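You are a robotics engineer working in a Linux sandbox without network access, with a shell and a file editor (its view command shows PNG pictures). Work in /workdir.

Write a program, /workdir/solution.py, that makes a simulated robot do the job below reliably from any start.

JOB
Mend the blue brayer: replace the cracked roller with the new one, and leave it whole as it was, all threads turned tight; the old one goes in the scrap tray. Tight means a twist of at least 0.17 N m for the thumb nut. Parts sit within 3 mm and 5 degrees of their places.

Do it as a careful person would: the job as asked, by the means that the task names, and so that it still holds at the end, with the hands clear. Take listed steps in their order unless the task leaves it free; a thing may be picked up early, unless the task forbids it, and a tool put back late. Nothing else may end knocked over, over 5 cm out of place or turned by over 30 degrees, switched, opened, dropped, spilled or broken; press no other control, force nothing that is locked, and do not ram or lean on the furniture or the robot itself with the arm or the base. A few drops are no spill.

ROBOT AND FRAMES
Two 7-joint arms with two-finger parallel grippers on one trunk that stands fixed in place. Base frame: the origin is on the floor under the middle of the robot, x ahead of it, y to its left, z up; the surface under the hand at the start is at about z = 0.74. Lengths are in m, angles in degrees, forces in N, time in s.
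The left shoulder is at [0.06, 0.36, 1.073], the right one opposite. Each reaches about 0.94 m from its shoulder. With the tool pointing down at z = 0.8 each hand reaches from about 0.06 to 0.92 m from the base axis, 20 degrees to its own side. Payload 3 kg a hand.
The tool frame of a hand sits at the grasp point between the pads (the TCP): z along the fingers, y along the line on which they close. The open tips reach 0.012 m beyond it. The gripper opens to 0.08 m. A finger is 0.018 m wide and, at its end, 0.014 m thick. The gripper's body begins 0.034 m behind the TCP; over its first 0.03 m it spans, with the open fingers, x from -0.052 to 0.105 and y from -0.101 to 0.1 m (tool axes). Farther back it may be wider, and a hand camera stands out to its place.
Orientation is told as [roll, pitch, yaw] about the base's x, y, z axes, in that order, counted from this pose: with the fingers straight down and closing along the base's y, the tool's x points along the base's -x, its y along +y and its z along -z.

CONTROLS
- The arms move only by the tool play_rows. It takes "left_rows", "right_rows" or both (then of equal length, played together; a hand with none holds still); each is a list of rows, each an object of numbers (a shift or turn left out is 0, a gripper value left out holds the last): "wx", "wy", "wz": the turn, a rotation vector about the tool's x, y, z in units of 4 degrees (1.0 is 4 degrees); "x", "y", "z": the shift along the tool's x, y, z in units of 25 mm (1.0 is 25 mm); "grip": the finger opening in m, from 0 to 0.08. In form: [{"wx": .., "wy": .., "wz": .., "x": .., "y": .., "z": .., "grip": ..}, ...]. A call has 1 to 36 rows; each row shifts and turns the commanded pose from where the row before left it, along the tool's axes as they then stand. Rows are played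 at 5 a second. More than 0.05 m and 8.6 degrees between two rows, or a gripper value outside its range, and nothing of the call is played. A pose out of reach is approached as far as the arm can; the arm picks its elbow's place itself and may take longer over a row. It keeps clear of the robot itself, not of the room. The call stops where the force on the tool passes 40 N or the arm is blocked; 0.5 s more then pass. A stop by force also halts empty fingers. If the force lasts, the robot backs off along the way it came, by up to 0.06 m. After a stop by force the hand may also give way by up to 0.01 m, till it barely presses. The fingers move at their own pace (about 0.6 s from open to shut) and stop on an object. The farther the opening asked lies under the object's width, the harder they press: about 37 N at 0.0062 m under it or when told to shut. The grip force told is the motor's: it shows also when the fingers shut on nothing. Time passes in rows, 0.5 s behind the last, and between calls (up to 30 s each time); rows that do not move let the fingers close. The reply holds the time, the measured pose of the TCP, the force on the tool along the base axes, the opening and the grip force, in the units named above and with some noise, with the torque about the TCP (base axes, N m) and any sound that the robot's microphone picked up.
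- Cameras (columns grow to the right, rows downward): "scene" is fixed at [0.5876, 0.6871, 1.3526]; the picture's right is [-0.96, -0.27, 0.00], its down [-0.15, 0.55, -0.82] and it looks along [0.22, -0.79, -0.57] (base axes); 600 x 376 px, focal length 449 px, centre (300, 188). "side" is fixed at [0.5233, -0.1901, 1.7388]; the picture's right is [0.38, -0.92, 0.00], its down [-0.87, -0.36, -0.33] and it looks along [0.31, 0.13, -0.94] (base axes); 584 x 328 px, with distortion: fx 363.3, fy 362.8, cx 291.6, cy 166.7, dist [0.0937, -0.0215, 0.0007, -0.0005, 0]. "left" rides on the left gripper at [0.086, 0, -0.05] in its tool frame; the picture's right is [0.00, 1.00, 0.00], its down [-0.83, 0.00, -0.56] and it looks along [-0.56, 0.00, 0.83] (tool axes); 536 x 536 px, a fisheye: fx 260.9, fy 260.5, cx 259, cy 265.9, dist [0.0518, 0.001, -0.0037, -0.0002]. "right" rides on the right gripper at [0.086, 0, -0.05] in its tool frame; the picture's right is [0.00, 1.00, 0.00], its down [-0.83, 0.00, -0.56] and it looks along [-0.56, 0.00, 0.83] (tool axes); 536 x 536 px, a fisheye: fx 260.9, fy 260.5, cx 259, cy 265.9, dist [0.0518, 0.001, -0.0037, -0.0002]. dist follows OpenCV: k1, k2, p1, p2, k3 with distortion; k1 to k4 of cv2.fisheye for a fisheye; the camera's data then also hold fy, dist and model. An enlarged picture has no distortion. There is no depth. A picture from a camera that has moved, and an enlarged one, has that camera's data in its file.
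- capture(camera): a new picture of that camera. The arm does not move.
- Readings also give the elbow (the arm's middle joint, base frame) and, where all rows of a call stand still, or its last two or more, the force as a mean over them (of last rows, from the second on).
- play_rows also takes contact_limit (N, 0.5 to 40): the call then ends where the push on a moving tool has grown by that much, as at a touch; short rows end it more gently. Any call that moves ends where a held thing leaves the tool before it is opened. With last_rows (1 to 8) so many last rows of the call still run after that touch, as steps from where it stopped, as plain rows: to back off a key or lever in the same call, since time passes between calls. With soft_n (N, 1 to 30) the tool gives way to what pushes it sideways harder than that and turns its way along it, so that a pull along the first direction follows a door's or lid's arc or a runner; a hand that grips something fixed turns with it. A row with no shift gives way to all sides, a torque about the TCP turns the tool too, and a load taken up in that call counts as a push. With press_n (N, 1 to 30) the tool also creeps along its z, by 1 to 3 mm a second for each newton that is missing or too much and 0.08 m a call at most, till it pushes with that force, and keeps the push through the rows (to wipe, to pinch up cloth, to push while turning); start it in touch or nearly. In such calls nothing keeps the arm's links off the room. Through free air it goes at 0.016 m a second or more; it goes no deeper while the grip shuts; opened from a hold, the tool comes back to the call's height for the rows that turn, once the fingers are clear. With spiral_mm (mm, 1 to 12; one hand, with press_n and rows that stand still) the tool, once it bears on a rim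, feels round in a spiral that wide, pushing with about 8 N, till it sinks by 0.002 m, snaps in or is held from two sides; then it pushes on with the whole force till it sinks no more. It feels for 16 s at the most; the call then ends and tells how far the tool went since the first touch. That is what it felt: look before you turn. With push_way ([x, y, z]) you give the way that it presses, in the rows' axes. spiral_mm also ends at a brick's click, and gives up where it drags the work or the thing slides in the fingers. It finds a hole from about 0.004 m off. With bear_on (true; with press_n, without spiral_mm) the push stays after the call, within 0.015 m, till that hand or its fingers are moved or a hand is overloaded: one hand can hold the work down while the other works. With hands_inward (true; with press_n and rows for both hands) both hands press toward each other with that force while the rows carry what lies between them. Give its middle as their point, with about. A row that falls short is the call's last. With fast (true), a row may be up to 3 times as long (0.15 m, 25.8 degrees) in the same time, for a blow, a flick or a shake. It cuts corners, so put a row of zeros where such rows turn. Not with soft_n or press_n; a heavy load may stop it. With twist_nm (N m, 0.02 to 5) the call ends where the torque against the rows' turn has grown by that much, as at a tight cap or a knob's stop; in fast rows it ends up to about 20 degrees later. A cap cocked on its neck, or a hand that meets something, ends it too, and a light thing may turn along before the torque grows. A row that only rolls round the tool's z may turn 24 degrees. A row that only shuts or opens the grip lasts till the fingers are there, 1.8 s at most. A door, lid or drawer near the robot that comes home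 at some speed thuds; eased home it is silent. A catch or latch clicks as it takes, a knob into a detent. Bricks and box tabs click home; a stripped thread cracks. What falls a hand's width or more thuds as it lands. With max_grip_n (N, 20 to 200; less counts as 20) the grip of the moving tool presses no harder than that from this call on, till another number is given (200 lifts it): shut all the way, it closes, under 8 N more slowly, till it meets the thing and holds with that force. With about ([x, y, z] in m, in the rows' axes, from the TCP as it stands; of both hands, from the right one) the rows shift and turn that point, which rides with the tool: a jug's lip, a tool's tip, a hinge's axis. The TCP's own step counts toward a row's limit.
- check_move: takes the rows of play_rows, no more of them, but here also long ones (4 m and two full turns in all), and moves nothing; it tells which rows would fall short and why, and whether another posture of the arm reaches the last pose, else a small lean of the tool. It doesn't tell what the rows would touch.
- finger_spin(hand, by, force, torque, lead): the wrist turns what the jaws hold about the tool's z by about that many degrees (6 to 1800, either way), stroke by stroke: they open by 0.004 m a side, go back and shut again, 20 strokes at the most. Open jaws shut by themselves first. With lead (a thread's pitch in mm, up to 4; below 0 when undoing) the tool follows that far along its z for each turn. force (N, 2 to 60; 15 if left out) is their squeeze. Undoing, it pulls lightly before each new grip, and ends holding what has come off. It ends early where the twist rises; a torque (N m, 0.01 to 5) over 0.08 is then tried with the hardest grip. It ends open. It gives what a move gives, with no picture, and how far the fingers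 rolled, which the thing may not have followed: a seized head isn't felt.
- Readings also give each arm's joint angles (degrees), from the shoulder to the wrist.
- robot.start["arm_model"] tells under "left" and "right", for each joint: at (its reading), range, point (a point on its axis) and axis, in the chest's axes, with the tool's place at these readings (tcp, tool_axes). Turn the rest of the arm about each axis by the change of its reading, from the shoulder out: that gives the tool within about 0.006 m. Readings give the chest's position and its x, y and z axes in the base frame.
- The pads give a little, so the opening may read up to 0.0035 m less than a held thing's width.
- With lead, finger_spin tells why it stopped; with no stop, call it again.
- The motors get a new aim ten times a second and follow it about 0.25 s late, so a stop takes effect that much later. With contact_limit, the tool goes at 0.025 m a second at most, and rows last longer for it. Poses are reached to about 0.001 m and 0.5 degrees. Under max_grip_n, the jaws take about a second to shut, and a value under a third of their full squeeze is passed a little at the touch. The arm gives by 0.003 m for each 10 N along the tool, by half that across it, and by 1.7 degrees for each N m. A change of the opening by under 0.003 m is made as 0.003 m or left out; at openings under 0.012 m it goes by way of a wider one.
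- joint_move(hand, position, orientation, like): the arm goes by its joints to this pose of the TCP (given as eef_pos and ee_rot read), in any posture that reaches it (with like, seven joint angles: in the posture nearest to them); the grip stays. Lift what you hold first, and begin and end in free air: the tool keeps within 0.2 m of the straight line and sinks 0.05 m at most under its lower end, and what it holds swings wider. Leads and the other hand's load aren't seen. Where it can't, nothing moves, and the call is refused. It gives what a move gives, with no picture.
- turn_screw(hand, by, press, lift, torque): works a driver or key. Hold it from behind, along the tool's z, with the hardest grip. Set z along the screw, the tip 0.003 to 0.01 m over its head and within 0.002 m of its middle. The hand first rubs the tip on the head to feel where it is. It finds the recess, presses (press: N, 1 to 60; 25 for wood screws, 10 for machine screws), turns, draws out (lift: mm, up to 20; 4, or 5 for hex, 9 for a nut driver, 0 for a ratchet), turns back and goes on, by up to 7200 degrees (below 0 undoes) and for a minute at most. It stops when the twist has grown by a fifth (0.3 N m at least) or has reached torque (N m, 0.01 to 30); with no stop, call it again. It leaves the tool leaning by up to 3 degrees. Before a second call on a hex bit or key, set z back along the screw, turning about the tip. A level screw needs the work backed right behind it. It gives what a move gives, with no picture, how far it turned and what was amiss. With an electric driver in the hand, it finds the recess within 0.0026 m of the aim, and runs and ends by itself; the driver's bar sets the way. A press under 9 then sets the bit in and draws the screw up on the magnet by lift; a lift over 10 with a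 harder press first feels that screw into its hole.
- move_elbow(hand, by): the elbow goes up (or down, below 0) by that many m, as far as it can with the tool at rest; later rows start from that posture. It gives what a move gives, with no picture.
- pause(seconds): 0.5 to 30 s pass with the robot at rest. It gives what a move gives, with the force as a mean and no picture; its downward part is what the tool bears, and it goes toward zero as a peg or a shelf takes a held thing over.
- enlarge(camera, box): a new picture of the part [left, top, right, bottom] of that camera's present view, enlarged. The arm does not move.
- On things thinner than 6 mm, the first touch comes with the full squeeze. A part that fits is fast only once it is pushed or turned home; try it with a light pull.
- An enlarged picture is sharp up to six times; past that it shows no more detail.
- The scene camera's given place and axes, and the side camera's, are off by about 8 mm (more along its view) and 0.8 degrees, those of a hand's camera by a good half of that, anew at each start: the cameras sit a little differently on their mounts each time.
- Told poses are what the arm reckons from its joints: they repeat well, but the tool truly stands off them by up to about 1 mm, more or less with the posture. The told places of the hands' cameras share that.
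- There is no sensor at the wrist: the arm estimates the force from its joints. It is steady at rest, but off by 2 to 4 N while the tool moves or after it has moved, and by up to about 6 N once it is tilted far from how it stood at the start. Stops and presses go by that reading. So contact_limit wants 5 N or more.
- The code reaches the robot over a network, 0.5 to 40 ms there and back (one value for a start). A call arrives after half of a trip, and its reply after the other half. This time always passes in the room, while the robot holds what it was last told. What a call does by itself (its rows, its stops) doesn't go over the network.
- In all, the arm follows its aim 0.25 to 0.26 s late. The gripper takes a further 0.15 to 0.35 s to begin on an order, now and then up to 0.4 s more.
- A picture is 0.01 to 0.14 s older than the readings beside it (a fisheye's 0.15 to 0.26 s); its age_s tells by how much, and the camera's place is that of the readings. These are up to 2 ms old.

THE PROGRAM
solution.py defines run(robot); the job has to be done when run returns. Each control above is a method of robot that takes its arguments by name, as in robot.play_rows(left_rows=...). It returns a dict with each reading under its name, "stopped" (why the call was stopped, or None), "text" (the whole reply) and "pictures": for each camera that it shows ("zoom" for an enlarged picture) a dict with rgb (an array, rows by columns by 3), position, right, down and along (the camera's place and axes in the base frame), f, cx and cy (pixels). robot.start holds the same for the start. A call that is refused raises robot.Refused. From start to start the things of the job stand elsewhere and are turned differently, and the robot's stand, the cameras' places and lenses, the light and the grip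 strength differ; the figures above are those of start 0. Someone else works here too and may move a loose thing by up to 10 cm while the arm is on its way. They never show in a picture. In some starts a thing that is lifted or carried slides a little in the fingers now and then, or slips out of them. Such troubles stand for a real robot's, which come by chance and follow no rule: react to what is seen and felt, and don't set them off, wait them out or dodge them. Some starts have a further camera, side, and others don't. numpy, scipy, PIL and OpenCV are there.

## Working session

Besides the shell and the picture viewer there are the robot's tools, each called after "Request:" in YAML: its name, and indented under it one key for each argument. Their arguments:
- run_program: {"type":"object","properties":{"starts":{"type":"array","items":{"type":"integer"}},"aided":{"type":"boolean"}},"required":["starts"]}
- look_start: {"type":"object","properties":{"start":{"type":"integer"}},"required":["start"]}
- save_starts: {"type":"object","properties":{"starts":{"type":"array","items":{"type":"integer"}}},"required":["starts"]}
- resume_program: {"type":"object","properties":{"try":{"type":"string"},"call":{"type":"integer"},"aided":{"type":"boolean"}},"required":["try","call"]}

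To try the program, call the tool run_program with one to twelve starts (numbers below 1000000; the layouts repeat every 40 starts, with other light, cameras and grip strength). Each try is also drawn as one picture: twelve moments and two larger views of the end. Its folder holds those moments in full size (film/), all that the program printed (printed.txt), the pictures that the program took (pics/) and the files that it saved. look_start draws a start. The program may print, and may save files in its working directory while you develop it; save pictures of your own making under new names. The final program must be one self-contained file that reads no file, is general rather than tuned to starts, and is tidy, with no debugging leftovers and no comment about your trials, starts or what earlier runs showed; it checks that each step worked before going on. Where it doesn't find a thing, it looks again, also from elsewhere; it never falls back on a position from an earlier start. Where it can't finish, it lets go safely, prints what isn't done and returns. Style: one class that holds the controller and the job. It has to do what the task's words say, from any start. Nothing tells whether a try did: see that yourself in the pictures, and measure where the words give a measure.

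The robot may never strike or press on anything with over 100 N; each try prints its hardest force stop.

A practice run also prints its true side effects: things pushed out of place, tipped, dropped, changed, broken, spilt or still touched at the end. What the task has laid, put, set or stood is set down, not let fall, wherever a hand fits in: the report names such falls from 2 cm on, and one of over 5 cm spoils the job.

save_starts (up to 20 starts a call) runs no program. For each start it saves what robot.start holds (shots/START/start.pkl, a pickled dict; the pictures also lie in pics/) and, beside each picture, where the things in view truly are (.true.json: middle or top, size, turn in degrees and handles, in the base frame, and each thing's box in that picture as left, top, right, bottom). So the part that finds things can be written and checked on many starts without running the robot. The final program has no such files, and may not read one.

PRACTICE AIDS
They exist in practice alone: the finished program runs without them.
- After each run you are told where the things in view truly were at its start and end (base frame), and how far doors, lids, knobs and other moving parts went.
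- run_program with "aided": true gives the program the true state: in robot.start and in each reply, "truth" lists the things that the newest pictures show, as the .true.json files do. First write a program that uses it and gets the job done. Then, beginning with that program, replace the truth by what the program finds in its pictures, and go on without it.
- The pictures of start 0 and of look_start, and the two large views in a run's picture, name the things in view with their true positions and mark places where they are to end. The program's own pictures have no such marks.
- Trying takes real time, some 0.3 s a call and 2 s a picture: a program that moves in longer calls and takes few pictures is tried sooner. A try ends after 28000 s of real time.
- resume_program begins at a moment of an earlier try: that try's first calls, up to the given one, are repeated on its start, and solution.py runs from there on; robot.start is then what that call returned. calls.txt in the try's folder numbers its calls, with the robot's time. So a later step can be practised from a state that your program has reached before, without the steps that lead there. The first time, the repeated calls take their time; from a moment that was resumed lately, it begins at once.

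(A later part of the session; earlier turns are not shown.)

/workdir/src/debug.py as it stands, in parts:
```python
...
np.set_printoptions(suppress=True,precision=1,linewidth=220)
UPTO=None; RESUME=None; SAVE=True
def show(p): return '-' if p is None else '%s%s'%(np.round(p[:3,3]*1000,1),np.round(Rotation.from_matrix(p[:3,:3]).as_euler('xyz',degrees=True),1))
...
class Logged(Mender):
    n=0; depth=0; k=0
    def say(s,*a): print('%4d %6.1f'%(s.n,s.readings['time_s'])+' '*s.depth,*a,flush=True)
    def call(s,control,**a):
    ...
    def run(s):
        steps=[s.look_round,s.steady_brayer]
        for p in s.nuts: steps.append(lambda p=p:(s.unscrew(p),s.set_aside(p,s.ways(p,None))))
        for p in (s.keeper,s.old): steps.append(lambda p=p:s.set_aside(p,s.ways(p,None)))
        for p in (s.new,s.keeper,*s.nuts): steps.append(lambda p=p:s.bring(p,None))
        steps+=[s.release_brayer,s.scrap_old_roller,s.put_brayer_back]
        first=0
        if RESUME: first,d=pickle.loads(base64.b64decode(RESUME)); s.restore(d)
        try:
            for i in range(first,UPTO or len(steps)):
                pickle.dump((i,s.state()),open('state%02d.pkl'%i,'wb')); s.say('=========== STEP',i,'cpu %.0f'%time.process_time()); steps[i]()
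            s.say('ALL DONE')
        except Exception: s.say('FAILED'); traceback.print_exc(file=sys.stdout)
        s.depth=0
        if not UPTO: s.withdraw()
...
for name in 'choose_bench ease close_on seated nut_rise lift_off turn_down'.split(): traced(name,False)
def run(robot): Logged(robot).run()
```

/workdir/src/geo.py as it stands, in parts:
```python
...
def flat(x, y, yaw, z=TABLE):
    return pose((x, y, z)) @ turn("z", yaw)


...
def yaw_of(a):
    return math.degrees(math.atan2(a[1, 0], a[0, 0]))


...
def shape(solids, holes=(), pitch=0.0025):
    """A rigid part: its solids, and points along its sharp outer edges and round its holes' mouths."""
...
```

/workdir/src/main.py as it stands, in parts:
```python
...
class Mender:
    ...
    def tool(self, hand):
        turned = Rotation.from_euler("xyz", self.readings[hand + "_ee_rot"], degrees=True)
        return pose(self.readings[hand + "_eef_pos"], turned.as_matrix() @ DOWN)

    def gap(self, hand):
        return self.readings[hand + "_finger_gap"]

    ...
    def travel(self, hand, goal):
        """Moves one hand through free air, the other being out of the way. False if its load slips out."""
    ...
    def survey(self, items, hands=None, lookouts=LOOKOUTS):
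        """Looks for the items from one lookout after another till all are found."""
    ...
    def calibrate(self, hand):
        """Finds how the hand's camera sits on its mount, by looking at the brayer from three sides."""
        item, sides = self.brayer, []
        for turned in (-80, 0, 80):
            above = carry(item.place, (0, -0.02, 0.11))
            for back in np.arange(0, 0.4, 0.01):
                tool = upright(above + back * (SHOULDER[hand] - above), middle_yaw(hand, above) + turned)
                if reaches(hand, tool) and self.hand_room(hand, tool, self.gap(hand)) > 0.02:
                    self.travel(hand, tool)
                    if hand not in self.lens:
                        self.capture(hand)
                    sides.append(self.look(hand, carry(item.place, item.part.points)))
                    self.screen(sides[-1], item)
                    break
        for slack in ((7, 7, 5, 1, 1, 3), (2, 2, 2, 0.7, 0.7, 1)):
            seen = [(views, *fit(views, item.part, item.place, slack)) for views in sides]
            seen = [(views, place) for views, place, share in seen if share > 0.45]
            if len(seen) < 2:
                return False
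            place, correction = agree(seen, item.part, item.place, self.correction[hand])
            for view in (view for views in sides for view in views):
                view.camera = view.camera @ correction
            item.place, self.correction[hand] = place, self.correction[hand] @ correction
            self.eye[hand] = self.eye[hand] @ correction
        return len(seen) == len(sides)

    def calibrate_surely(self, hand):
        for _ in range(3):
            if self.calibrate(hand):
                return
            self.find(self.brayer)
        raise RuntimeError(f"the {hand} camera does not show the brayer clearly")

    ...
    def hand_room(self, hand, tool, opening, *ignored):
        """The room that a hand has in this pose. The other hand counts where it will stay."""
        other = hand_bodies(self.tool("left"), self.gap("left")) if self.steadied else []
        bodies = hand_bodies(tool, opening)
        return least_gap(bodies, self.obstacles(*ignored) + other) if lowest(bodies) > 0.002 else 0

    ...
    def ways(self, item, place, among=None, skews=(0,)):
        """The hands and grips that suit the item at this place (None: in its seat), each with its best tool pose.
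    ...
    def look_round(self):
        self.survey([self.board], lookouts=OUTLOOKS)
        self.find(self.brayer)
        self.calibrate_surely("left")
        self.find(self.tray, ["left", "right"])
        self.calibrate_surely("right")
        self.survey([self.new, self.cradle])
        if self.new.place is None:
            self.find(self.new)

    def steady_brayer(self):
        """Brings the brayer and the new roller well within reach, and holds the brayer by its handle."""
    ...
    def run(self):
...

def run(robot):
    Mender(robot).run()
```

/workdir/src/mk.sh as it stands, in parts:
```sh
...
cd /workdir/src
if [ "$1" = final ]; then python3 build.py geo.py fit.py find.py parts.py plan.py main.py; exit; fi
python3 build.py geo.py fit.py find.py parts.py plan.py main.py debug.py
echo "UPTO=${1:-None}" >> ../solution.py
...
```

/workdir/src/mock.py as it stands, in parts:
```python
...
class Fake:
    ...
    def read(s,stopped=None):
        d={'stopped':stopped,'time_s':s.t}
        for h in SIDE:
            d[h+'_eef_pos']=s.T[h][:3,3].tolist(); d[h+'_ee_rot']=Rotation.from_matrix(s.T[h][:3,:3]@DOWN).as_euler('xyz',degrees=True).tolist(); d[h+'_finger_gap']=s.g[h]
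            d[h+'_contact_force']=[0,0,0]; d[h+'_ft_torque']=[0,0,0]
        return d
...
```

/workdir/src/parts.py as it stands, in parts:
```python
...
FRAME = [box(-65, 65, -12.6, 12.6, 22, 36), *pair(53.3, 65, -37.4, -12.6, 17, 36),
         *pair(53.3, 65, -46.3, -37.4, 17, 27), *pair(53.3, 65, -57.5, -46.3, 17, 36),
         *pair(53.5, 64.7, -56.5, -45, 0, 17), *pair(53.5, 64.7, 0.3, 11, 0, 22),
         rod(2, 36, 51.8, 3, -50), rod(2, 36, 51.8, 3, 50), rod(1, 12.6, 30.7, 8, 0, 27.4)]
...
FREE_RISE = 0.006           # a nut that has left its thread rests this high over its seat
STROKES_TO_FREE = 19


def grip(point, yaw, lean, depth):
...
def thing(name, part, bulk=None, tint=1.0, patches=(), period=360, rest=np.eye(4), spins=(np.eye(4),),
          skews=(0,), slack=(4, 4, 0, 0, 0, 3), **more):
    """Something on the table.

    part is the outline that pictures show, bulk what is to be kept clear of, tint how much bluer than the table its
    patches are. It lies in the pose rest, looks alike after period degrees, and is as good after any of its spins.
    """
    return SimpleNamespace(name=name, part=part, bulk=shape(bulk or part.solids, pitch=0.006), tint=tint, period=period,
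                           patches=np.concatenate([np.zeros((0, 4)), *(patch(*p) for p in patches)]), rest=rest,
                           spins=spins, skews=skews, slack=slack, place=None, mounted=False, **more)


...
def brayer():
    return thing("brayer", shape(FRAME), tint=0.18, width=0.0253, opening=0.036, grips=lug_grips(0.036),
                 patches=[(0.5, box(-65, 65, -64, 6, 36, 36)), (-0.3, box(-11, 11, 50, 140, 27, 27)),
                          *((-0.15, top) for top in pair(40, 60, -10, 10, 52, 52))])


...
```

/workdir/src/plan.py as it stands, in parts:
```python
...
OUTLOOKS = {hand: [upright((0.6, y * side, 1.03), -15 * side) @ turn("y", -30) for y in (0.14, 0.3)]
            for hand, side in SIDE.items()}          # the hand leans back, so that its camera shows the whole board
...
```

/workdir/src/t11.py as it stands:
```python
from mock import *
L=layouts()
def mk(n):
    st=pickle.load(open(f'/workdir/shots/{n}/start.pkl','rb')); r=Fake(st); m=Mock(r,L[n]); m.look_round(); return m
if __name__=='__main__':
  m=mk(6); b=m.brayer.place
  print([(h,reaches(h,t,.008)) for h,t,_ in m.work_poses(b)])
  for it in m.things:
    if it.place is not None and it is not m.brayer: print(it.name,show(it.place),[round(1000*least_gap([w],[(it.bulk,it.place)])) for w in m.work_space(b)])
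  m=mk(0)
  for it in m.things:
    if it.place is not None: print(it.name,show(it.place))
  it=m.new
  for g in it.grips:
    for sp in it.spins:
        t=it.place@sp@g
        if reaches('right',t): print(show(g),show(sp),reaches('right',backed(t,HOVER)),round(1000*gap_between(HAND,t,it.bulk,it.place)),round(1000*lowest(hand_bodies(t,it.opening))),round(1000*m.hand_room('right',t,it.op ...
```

Request:
run_program:
  starts: [92,98,101,86,88,80]
  aided: true

```text
start 92: the program ran to its end; ended at 73 s after 44 calls; force stops 0; side effects: none; picture: runs/024_start92/film.png
truly, at the start (base frame, m): brayer frame middle [0.723, -0.052, 0.766], turned -20.0 degrees; new roller middle [0.826, -0.218, 0.762], turned -4.0 degrees; keeper plate middle [0.701, -0.113, 0.786], turned -20.0 degrees; thumb nut middle [0.661, -0.074, 0.789], turned -20.0 degrees; thumb nut middle [0.755, -0.108, 0.789], turned -20.0 degrees; cracked roller middle [0.694, -0.131, 0.77], turned -20.0 degrees; scrap top [0.76, 0.2, 0.744], turned -87.0 degrees; scrap tray middle [0.76, 0.2, 0.755], turned -87.0 degrees; roller cradle middle [0.76, -0.34, 0.758], turned 0.0 degrees
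truly, at the end (base frame, m): brayer frame middle [0.723, -0.052, 0.766], turned -20.0 degrees; new roller middle [0.826, -0.218, 0.762], turned -4.0 degrees; keeper plate middle [0.701, -0.113, 0.786], turned -20.0 degrees; thumb nut middle [0.661, -0.074, 0.789], turned -20.0 degrees; thumb nut middle [0.755, -0.108, 0.789], turned -20.0 degrees; cracked roller middle [0.694, -0.131, 0.77], turned -20.0 degrees; scrap top [0.76, 0.2, 0.744], turned -87.0 degrees; roller cradle middle [0.76, -0.34, 0.758], turned 0.0 degrees; leaflet middle [0.999, 0.054, 0.873], turned -91.0 degrees
   0    0.0 =========== STEP 0 cpu 0
   4    6.6 spot right instruction board True [912.3  50.  742.7][ 0.2 27.1 -0.9]  cpu 2.1 [0.74, 0.73, 0.71, 0.46, 0.45]
   4    6.6 find brayer
   9   16.2  match brayer 1 True share [0.66] step [ 0.1  0.6 -0.  -0.   0.   0.2] err[ 2.9 -5.7 -0. ] yaw -19.9/-20.0 tilt 0
   9   16.2  spot right brayer True [711.6 -97.2 740. ][ -0.    0.  -19.9] err[ 2.9 -5.7 -0. ] yaw -19.9/-20.0 tilt 0 cpu 2.7 [0.66]
  21   36.3 calib left True [-2.1  0.2  0. ][-0.1 -0.  -0. ] [0.65, 0.67, 0.65, 0.64, 0.67, 0.65] err[-0.2  0.7 -0. ] yaw -19.8/-20.0 tilt 0 {'front': np.float64(0.5790000000000002), 'right': np.float64(-0.6329999999999999)}
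  21   36.3 find scrap tray [left,right]
  26   43.4  match scrap tray 1 True share [0.61, 0.61] step [ 0.5  2.8 -0.   0.  -0.  -0.5] err[ 0.2  1.4 -0. ] yaw 3.3/-87.0 tilt 0
  26   43.4  spot left scrap tray True [760.2 201.4 740. ][ 0.  -0.   3.3] err[ 0.2  1.4 -0. ] yaw 3.3/-87.0 tilt 0 cpu 1.1 [0.61, 0.61]
  37   60.4 calib right True [ 4.4 -1.7 -2.6][ 0.1  0.1 -0. ] [0.68, 0.74, 0.69, 0.67, 0.73, 0.68] err[-0.3 -0.2 -0. ] yaw -20.1/-20.0 tilt 0 {'front': np.float64(0.5790000000000002), 'right': np.float64(-0.6329999999999999)}
  42   69.6 match new roller 1 True share [0.83] step [ 0.9 -0.8  3.  -0.  -0.7 -0.2] err[ 0.1 -0.2  0.1] yaw 175.7/-4.0 tilt 0
  42   69.6 spot right new roller True [ 826.1 -218.2  762.1][ -0.    0.1 175.7] err[ 0.1 -0.2  0.1] yaw 175.7/-4.0 tilt 0 cpu 0.7 [0.83]
  44   72.8 match roller cradle 1 True share [0.64] step [ 0.7  0.2 -0.   0.   0.   0.1] err[-0.2  0.  -0. ] yaw 0.1/0.0 tilt 0
  44   72.8 spot right roller cradle True [ 759.8 -340.   740. ][0.  0.  0.1] err[-0.2  0.  -0. ] yaw 0.1/0.0 tilt 0 cpu 2.2 [0.64]
  44   72.8 ALL DONE

start 98: the program ran to its end; ended at 71 s after 44 calls; force stops 0; side effects: none; picture: runs/024_start98/film.png
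truly, at the start (base frame, m): brayer frame middle [0.699, -0.146, 0.766], turned 6.0 degrees; new roller middle [0.878, -0.074, 0.762], turned 52.0 degrees; keeper plate middle [0.705, -0.21, 0.786], turned 6.0 degrees; thumb nut middle [0.653, -0.192, 0.789], turned 6.0 degrees; thumb nut middle [0.753, -0.183, 0.789], turned 6.0 degrees; cracked roller middle [0.707, -0.229, 0.77], turned 6.0 degrees; scrap top [0.81, 0.2, 0.744], turned -87.0 degrees; scrap tray middle [0.81, 0.2, 0.755], turned -87.0 degrees
truly, at the end (base frame, m): brayer frame middle [0.699, -0.146, 0.766], turned 6.0 degrees; new roller middle [0.878, -0.074, 0.762], turned 52.0 degrees; keeper plate middle [0.705, -0.21, 0.786], turned 6.0 degrees; thumb nut middle [0.653, -0.192, 0.789], turned 6.0 degrees; thumb nut middle [0.753, -0.183, 0.789], turned 6.0 degrees; cracked roller middle [0.707, -0.229, 0.77], turned 6.0 degrees; scrap top [0.81, 0.2, 0.744], turned -87.0 degrees; roller cradle middle [0.81, -0.34, 0.758], turned 0.0 degrees; leaflet middle [1.076, -0.149, 0.873], turned -96.0 degrees
   0    0.0 =========== STEP 0 cpu 0
   4    6.7 spot right instruction board True [ 988.6 -145.2  741.5][ 0.6 27.4 -4.1]  cpu 1.9 [0.65, 0.36, 0.36, 0.25, 0.47]
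   4    6.7 find brayer
   9   15.7  match brayer 1 True share [0.63] step [ 0.7  0.3 -0.   0.   0.   0. ] err[ 1.5 -2.6 -0. ] yaw 5.7/6.0 tilt 0
   9   15.7  spot right brayer True [ 704.7 -190.4  740. ][0.  0.  5.7] err[ 1.5 -2.6 -0. ] yaw 5.7/6.0 tilt 0 cpu 2.3 [0.63]
  21   35.5 calib left True [-2.4 -0.5 -1.4][ 0.3 -0.1  0. ] [0.69, 0.72, 0.69, 0.69, 0.7, 0.68] err[ 1.5  1.7 -0. ] yaw 6.0/6.0 tilt 0 {'front': np.float64(0.6270000000000002), 'right': np.float64(-0.6689999999999999)}
  21   35.5 find scrap tray [left,right]
  26   42.8  match scrap tray 1 True share [0.6, 0.61] step [ 3.6  2.7  0.   0.  -0.  -0.9] err[1.2 2.8 0. ] yaw 3.6/-87.0 tilt 0
  26   42.8  spot left scrap tray True [811.2 202.8 740. ][ 0.  -0.   3.6] err[1.2 2.8 0. ] yaw 3.6/-87.0 tilt 0 cpu 1.1 [0.6, 0.61]
  37   59.4 calib right True [ 1.2  0.8 -2.2][0.2 0.3 0.2] [0.65, 0.69, 0.64, 0.65, 0.7, 0.65] err[ 0.1 -0.  -0. ] yaw 5.7/6.0 tilt 0 {'front': np.float64(0.6270000000000002), 'right': np.float64(-0.6689999999999999)}
  42   68.2 match new roller 1 True share [0.78] step [-1.6  1.3  3.5 -0.  -0.   0.1] err[ 0.9  0.6 -0.6] yaw 51.8/52.0 tilt 0
  42   68.2 spot right new roller True [878.9 -73.4 761.4][-0.  -0.3 51.8] err[ 0.9  0.6 -0.6] yaw 51.8/52.0 tilt 0 cpu 0.7 [0.78]
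  44   71.5 match roller cradle 1 True share [0.56, 0.56] step [ 0.6  0.7 -0.   0.   0.  -0. ] err[ 0.8  0.5 -0. ] yaw 0.2/0.0 tilt 0
  44   71.5 spot right roller cradle True [ 810.8 -339.5  740. ][0.  0.  0.2] err[ 0.8  0.5 -0. ] yaw 0.2/0.0 tilt 0 cpu 2.4 [0.56, 0.56]
  44   71.5 ALL DONE

start 101: the program ran to its end; ended at 72 s after 43 calls; force stops 0; side effects: none; picture: runs/024_start101/film.png
truly, at the start (base frame, m): brayer frame middle [0.765, 0.14, 0.766], turned 42.0 degrees; new roller middle [0.765, -0.06, 0.762], turned 161.0 degrees; keeper plate middle [0.808, 0.092, 0.786], turned 42.0 degrees; thumb nut middle [0.755, 0.076, 0.789], turned 42.0 degrees; thumb nut middle [0.83, 0.142, 0.789], turned 42.0 degrees; cracked roller middle [0.821, 0.077, 0.77], turned 42.0 degrees; scrap top [0.81, 0.35, 0.744], turned -87.0 degrees; roller cradle middle [0.81, -0.19, 0.758], turned 0.0 degrees; scrap tray middle [0.81, 0.35, 0.755], turned -87.0 degrees
truly, at the end (base frame, m): brayer frame middle [0.765, 0.14, 0.766], turned 42.0 degrees; new roller middle [0.765, -0.06, 0.762], turned 161.0 degrees; keeper plate middle [0.808, 0.092, 0.786], turned 42.0 degrees; thumb nut middle [0.755, 0.076, 0.789], turned 42.0 degrees; thumb nut middle [0.83, 0.142, 0.789], turned 42.0 degrees; cracked roller middle [0.821, 0.077, 0.77], turned 42.0 degrees; scrap top [0.81, 0.35, 0.744], turned -87.0 degrees; roller cradle middle [0.81, -0.19, 0.758], turned 0.0 degrees; scrap tray middle [0.81, 0.35, 0.755], turned -87.0 degrees
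   0    0.0 =========== STEP 0 cpu 0
   4    5.8 spot right instruction board True [999.2  98.7 745.1][  0.1  27.7 -16.1]  cpu 2.1 [0.68, 0.67, 0.39, 0.39, 0.67]
   4    5.8 find brayer
   9   15.7  match brayer 1 True share [0.7] step [ 1.2  0.4  0.  -0.  -0.   0.2] err[0.7 8.8 0. ] yaw 42.3/42.0 tilt 0
   9   15.7  spot right brayer True [794.  117.8 740. ][-0.  -0.  42.3] err[0.7 8.8 0. ] yaw 42.3/42.0 tilt 0 cpu 2.8 [0.7]
  21   35.4 calib left True [ 0.8 -2.8  0.6][0.  0.2 0.2] [0.66, 0.67, 0.67, 0.66, 0.67, 0.68] err[ 0.  -0.2  0. ] yaw 42.1/42.0 tilt 0 {'front': np.float64(0.6270000000000002), 'right': np.float64(-0.5189999999999998)}
  21   35.4 find scrap tray [left,right]
  26   42.0  match scrap tray 1 True share [0.51, 0.51] step [ 2.5  1.4  0.   0.  -0.  -0. ] err[-0.3  3.   0. ] yaw 3.4/-87.0 tilt 0
  26   42.0  spot left scrap tray True [809.7 353.  740. ][ 0.  -0.   3.4] err[-0.3  3.   0. ] yaw 3.4/-87.0 tilt 0 cpu 1.1 [0.51, 0.51]
  36   59.6 calib right True [-7.8 -3.  -1.5][0.  0.2 0.3] [0.74, 0.66, 0.7, 0.74, 0.71, 0.7] err[-0.6  0.6  0. ] yaw 42.2/42.0 tilt 0 {'front': np.float64(0.6270000000000002), 'right': np.float64(-0.5189999999999998)}
  41   68.7 match new roller 1 True share [0.75] step [ 0.3  0.2  1.8  0.  -0.5  0.5] err[-0.2  1.3  0.7] yaw 161.7/161.0 tilt 0
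  41   68.7 spot right new roller True [764.8 -58.7 762.7][ -0.   -0.  161.7] err[-0.2  1.3  0.7] yaw 161.7/161.0 tilt 0 cpu 0.7 [0.75]
  43   71.9 match roller cradle 1 True share [0.67] step [ 0.8  0.6 -0.   0.  -0.   0. ] err[ 0.6  1.7 -0. ] yaw 0.4/0.0 tilt 0
  43   71.9 spot right roller cradle True [ 810.6 -188.3  740. ][ 0.  -0.   0.4] err[ 0.6  1.7 -0. ] yaw 0.4/0.0 tilt 0 cpu 2.1 [0.67]
  43   71.9 ALL DONE

start 86: the program ran to its end; ended at 73 s after 45 calls; force stops 0; side effects: none; picture: runs/024_start86/film.png
truly, at the start (base frame, m): brayer frame middle [0.619, -0.106, 0.766], turned 1.0 degrees; new roller middle [0.775, -0.205, 0.762], turned -131.0 degrees; keeper plate middle [0.621, -0.17, 0.786], turned 1.0 degrees; thumb nut middle [0.57, -0.149, 0.789], turned 1.0 degrees; thumb nut middle [0.67, -0.146, 0.789], turned 1.0 degrees; cracked roller middle [0.621, -0.19, 0.77], turned 1.0 degrees; scrap top [0.71, 0.2, 0.744], turned -87.0 degrees; roller cradle middle [0.71, -0.34, 0.758], turned 0.0 degrees
truly, at the end (base frame, m): brayer frame middle [0.619, -0.106, 0.766], turned 1.0 degrees; new roller middle [0.775, -0.205, 0.762], turned -131.0 degrees; keeper plate middle [0.621, -0.17, 0.786], turned 1.0 degrees; thumb nut middle [0.57, -0.149, 0.789], turned 1.0 degrees; thumb nut middle [0.67, -0.146, 0.789], turned 1.0 degrees; cracked roller middle [0.621, -0.19, 0.77], turned 1.0 degrees; scrap top [0.71, 0.2, 0.744], turned -87.0 degrees; roller cradle middle [0.71, -0.34, 0.758], turned 0.0 degrees; leaflet middle [0.985, -0.052, 0.873], turned -95.0 degrees; scrap tray middle [0.71, 0.2, 0.755], turned -87.0 degrees
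   0    0.0 =========== STEP 0 cpu 0
   4    7.2 spot right instruction board True [889.4 -45.4 737.1][-0.1 28.1 -5. ] err[ 3.  -1.7 -7.7] yaw -5.0/-95.0 tilt 0 cpu 1.9 [0.68, 0.62, 0.56, 0.51, 0.35]
   4    7.2 find brayer
   9   16.0  match brayer 1 True share [0.63] step [ 0.5  0.3 -0.   0.   0.   0.2] err[-3.2 -1.5 -0. ] yaw 1.7/1.0 tilt 0
   9   16.0  spot right brayer True [ 617.1 -149.5  740. ][0.  0.  1.7] err[-3.2 -1.5 -0. ] yaw 1.7/1.0 tilt 0 cpu 2.1 [0.63]
  22   36.1 calib left True [-2.5 -4.  -4.2][-0.1 -0.2 -0. ] [0.68, 0.74, 0.7, 0.68, 0.74, 0.7] err[-0.4 -0.1 -0. ] yaw 1.8/1.0 tilt 0 {'front': np.float64(0.5220000000000002), 'right': np.float64(-0.6029999999999999)}
  22   36.1 find scrap tray [left,right]
  27   43.8  match scrap tray 1 True share [0.59, 0.6] step [-0.2  0.3 -0.   0.  -0.   0.1] err[-0.7  0.1 -0. ] yaw 3.5/-87.0 tilt 0
  27   43.8  spot left scrap tray True [709.3 200.1 740. ][ 0.  -0.   3.5] err[-0.7  0.1 -0. ] yaw 3.5/-87.0 tilt 0 cpu 1.0 [0.59, 0.6]
  38   60.3 calib right True [ 1.9  1.1 -0.8][-0.7 -0.  -0.1] [0.69, 0.71, 0.65, 0.69, 0.71, 0.64] err[ 0.3  0.5 -0. ] yaw 1.7/1.0 tilt 0 {'front': np.float64(0.5220000000000002), 'right': np.float64(-0.6029999999999999)}
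  43   69.3 match new roller 1 True share [0.75] step [ 0.3  0.8  2.1 -0.   0.  -0.2] err[1.  1.  0.3] yaw 49.3/-131.0 tilt 0
  43   69.3 spot right new roller True [ 776.  -204.   762.3][ 0.  -0.2 49.3] err[1.  1.  0.3] yaw 49.3/-131.0 tilt 0 cpu 0.6 [0.75]
  45   72.6 match roller cradle 1 True share [0.66] step [ 0.4  0.5 -0.   0.   0.  -0. ] err[ 1.8  0.5 -0. ] yaw 0.3/0.0 tilt 0
  45   72.6 spot right roller cradle True [ 711.8 -339.5  740. ][0.  0.  0.3] err[ 1.8  0.5 -0. ] yaw 0.3/0.0 tilt 0 cpu 2.3 [0.66]
  45   72.6 ALL DONE

start 88: the program ran to its end; ended at 72 s after 44 calls; force stops 0; side effects: none; picture: runs/024_start88/film.png
truly, at the start (base frame, m): brayer frame middle [0.742, 0.051, 0.766], turned 46.0 degrees; new roller middle [0.768, -0.231, 0.765], turned 119.0 degrees; keeper plate middle [0.789, 0.006, 0.786], turned 46.0 degrees; thumb nut middle [0.738, -0.014, 0.789], turned 46.0 degrees; thumb nut middle [0.807, 0.057, 0.789], turned 46.0 degrees; cracked roller middle [0.803, -0.008, 0.77], turned 46.0 degrees; scrap top [0.71, 0.25, 0.744], turned -87.0 degrees; roller cradle middle [0.755, -0.325, 0.758], turned -12.0 degrees; scrap tray middle [0.71, 0.25, 0.755], turned -87.0 degrees; leaflet middle [1.017, -0.12, 0.873], turned -78.0 degrees
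truly, at the end (base frame, m): brayer frame middle [0.742, 0.051, 0.766], turned 46.0 degrees; new roller middle [0.768, -0.231, 0.765], turned 119.0 degrees; keeper plate middle [0.789, 0.006, 0.786], turned 46.0 degrees; thumb nut middle [0.738, -0.014, 0.789], turned 46.0 degrees; thumb nut middle [0.807, 0.057, 0.789], turned 46.0 degrees; cracked roller middle [0.803, -0.008, 0.77], turned 46.0 degrees; scrap top [0.71, 0.25, 0.744], turned -87.0 degrees; roller cradle middle [0.755, -0.325, 0.758], turned -12.0 degrees; leaflet middle [1.017, -0.12, 0.873], turned -78.0 degrees; scrap tray middle [0.71, 0.25, 0.755], turned -87.0 degrees
   0    0.0 =========== STEP 0 cpu 0
   4    6.0 spot right instruction board True [ 923.4 -137.3  737.9][-0.8 27.3 10.7]  cpu 1.9 [0.69, 0.7, 0.38, 0.4, 0.42]
   4    6.0 find brayer
   9   15.3  match brayer 1 True share [0.69] step [ 0.8  0.1  0.  -0.  -0.  -0. ] err[-0.9  3.   0. ] yaw 46.0/46.0 tilt 0
   9   15.3  spot right brayer True [771.3  24.8 740. ][-0. -0. 46.] err[-0.9  3.   0. ] yaw 46.0/46.0 tilt 0 cpu 2.5 [0.69]
  21   35.0 calib left True [  1.3  -0.7 -10.8][ 0.4 -0.2 -0.1] [0.65, 0.69, 0.68, 0.64, 0.69, 0.67] err[1.1 0.4 0. ] yaw 45.7/46.0 tilt 0 {'front': np.float64(0.5220000000000002), 'right': np.float64(-0.5999999999999999)}
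  21   35.0 find scrap tray [left,right]
  26   41.4  match scrap tray 1 True share [0.61, 0.6] step [-0.   2.8 -0.  -0.  -0.  -0.3] err[ 0.7  1.2 -0. ] yaw 3.1/-87.0 tilt 0
  26   41.4  spot left scrap tray True [710.7 251.2 740. ][-0.  -0.   3.1] err[ 0.7  1.2 -0. ] yaw 3.1/-87.0 tilt 0 cpu 1.0 [0.61, 0.6]
  37   59.0 calib right True [-0.2  0.1  1.7][-0.2 -0.2 -0.1] [0.66, 0.74, 0.71, 0.66, 0.73, 0.71] err[ 0.6 -0.1  0. ] yaw 45.9/46.0 tilt 0 {'front': np.float64(0.5220000000000002), 'right': np.float64(-0.5999999999999999)}
  42   68.1 match new roller 1 True share [0.7] step [ 1.5  0.2  2.7 -0.   1.2 -0.3] err[0.9 1.2 0.3] yaw 119.7/119.0 tilt 5
  42   68.1 spot right new roller True [ 768.9 -229.8  765.3][ -0.1   3.6 119.7] err[0.9 1.2 0.3] yaw 119.7/119.0 tilt 5 cpu 0.7 [0.7]
  44   71.5 match roller cradle 1 True share [0.61, 0.62] step [-0.5 -0.4 -0.  -0.  -0.  -0.2] err[ 0.5  0.7 -0. ] yaw 168.6/-12.0 tilt 0
  44   71.5 spot right roller cradle True [ 755.5 -324.3  740. ][ -0.   -0.  168.6] err[ 0.5  0.7 -0. ] yaw 168.6/-12.0 tilt 0 cpu 2.5 [0.61, 0.62]
  44   71.5 ALL DONE

start 80: the program ran to its end; ended at 80 s after 47 calls; force stops 0; side effects: none; picture: runs/024_start80/film.png
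truly, at the start (base frame, m): brayer frame middle [0.789, -0.077, 0.766], turned -17.0 degrees; new roller middle [0.941, -0.281, 0.762], turned -37.0 degrees; keeper plate middle [0.769, -0.139, 0.786], turned -17.0 degrees; thumb nut middle [0.728, -0.102, 0.789], turned -17.0 degrees; thumb nut middle [0.824, -0.132, 0.789], turned -17.0 degrees; cracked roller middle [0.764, -0.157, 0.77], turned -17.0 degrees; scrap top [0.81, 0.2, 0.744], turned -87.0 degrees; scrap tray middle [0.81, 0.2, 0.755], turned -87.0 degrees; roller cradle middle [0.81, -0.34, 0.758], turned 0.0 degrees
truly, at the end (base frame, m): brayer frame middle [0.789, -0.077, 0.766], turned -17.0 degrees; new roller middle [0.941, -0.281, 0.762], turned -37.0 degrees; keeper plate middle [0.769, -0.139, 0.786], turned -17.0 degrees; thumb nut middle [0.728, -0.102, 0.789], turned -17.0 degrees; thumb nut middle [0.824, -0.132, 0.789], turned -17.0 degrees; cracked roller middle [0.764, -0.157, 0.77], turned -17.0 degrees; scrap top [0.81, 0.2, 0.744], turned -87.0 degrees; roller cradle middle [0.81, -0.34, 0.758], turned 0.0 degrees
   0    0.0 =========== STEP 0 cpu 0
   4    6.8 spot right instruction board True [1023.4   34.7  732. ][-0.5 28.2 -4.6]  cpu 2.0 [0.36, 0.66, 0.36, 0.23, 0.31]
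   4    6.8 find brayer
   9   16.9  match brayer 1 False share [0.35, 0.34] step [0. 0. 0. 0. 0. 0.] err[-1.9  2.3 -0. ] yaw -17.8/-17.0 tilt 0
   9   16.9  spot right brayer False -  cpu 3.3 [0.35, 0.34]
  15   27.8  match brayer 1 True share [0.59, 0.58] step [ 0.8  0.6 -0.   0.   0.   0.3] err[ 1.8  1.3 -0. ] yaw -16.5/-17.0 tilt 0
  15   27.8  spot left brayer True [ 778.9 -116.   740. ][  0.    0.  -16.5] err[ 1.8  1.3 -0. ] yaw -16.5/-17.0 tilt 0 cpu 2.3 [0.59, 0.58]
  24   43.7 calib left True [ 2.7 -1.3 -4.5][-0.3  0.  -0. ] [0.66, 0.63, 0.68, 0.66, 0.64, 0.67] err[ 0.1  0.7 -0. ] yaw -17.1/-17.0 tilt 0 {'front': np.float64(0.6240000000000003), 'right': np.float64(-0.6449999999999999)}
  24   43.7 find scrap tray [left,right]
  29   50.6  match scrap tray 1 True share [0.59, 0.59] step [ 1.   3.  -0.   0.  -0.  -0.3] err[ 0.7  1.7 -0. ] yaw 3.4/-87.0 tilt 0
  29   50.6  spot left scrap tray True [810.7 201.7 740. ][ 0.  -0.   3.4] err[ 0.7  1.7 -0. ] yaw 3.4/-87.0 tilt 0 cpu 1.1 [0.59, 0.59]
  40   67.9 calib right True [ -3.9   0.9 -10.8][-0.5 -0.4 -0.2] [0.67, 0.73, 0.67, 0.67, 0.74, 0.67] err[-1.   0.7 -0. ] yaw -17.1/-17.0 tilt 0 {'front': np.float64(0.6240000000000003), 'right': np.float64(-0.6449999999999999)}
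  45   76.8 match new roller 1 True share [0.77] step [ 2.6  0.2  3.6 -0.  -0.4  0.4] err[0.5 2.1 0.2] yaw 142.7/-37.0 tilt 0
  45   76.8 spot right new roller True [ 941.5 -278.9  762.2][  0.    0.2 142.7] err[0.5 2.1 0.2] yaw 142.7/-37.0 tilt 0 cpu 0.7 [0.77]
  47   80.3 match roller cradle 1 True share [0.62] step [ 0.5  0.8 -0.   0.  -0.  -0.2] err[ 0.8  1.6 -0. ] yaw 0.3/0.0 tilt 0
  47   80.3 spot right roller cradle True [ 810.8 -338.4  740. ][ 0.  -0.   0.3] err[ 0.8  1.6 -0. ] yaw 0.3/0.0 tilt 0 cpu 2.4 [0.62]
  47   80.3 ALL DONE
```

```bash
cd /workdir/src; python3 - <<'E'
s=open('debug.py').read()
s=s.replace("*a,flush=True)","*a,file=LOG,flush=True)").replace("UPTO=None; RESUME=None; SAVE=True","UPTO=None; RESUME=None; SAVE=True; LOG=None")
s=s.replace("s.say('ALL DONE')","s.say('ALL DONE'); print('done')").replace("s.say('FAILED'); traceback.print_exc(file=sys.stdout)","s.say('FAILED'); traceback.print_exc(file=LOG); print('FAILED step',i,'call',s.n,traceback.format_exc().strip().split('\\n')[-1])")
s=s.replace("def run(robot): Logged(robot).run()","def run(robot):\n    global LOG\n    LOG=open('log.txt','w'); Logged(robot).run(); LOG.close()")
open('debug.py','w').write(s)
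s=open('main.py').read()
s=s.replace('''        item, sides = self.brayer, []
''','''        item, sides = self.brayer, []
        item.place = flat(*item.place[:2, 3], yaw_of(item.place))
''')
s=s.replace('''        self.calibrate_surely("right")
''','''        self.calibrate_surely("right")
        self.brayer.slack = LYING
        self.travel("right", OUTLOOKS["right"][0])
        self.survey([self.board], lookouts=OUTLOOKS)
''')
open('main.py','w').write(s)
s=open('parts.py').read()
s=s.replace("skews=(0,), slack=(4, 4, 0, 0, 0, 3), **more","skews=(0,), slack=LYING, **more")
s=s.replace("STROKES_TO_FREE = 19\n","STROKES_TO_FREE = 19\nLYING = (4, 4, 0, 0, 0, 3)  # how far off, in mm and degrees, a first find of something flat on the table may be\n")
s=s.replace('''    return thing("brayer", shape(FRAME), tint=0.18,''','''    """Its height seems uncertain till the cameras are calibrated on it."""
    return thing("brayer", shape(FRAME), slack=(4, 4, 5, 0, 0, 3), tint=0.18,''')
open('parts.py','w').write(s)
E
cat > t17.py <<'E'
from t11 import *
m=mk(0); it=m.new
W=m.ways(it,it.place); print(len(W))
W=m.ways(it,it.place,skews=it.skews)
for w in W[:5]: print(w.cost,show(w.grip),show(w.tool),w.opening,m.hand_room('right',w.tool,w.opening,it))
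try: m.steady_brayer()
except Exception as e: print(e)
print(show(m.tool('right')),m.gap('right'))
E
python3 t17.py
```

```text
0
1.1360632403459079 [39.86  0.    4.6 ] mm  rpy [180. -40. 180.] [ 908.65 -256.38  766.53] mm  rpy [169.49 -34.51  -0.62] 0.074 0.00952918963408838
the new roller would not be set aside
[ 883.67 -247.89  802.99] mm  rpy [169.49 -34.51  -0.62] 0.074
```

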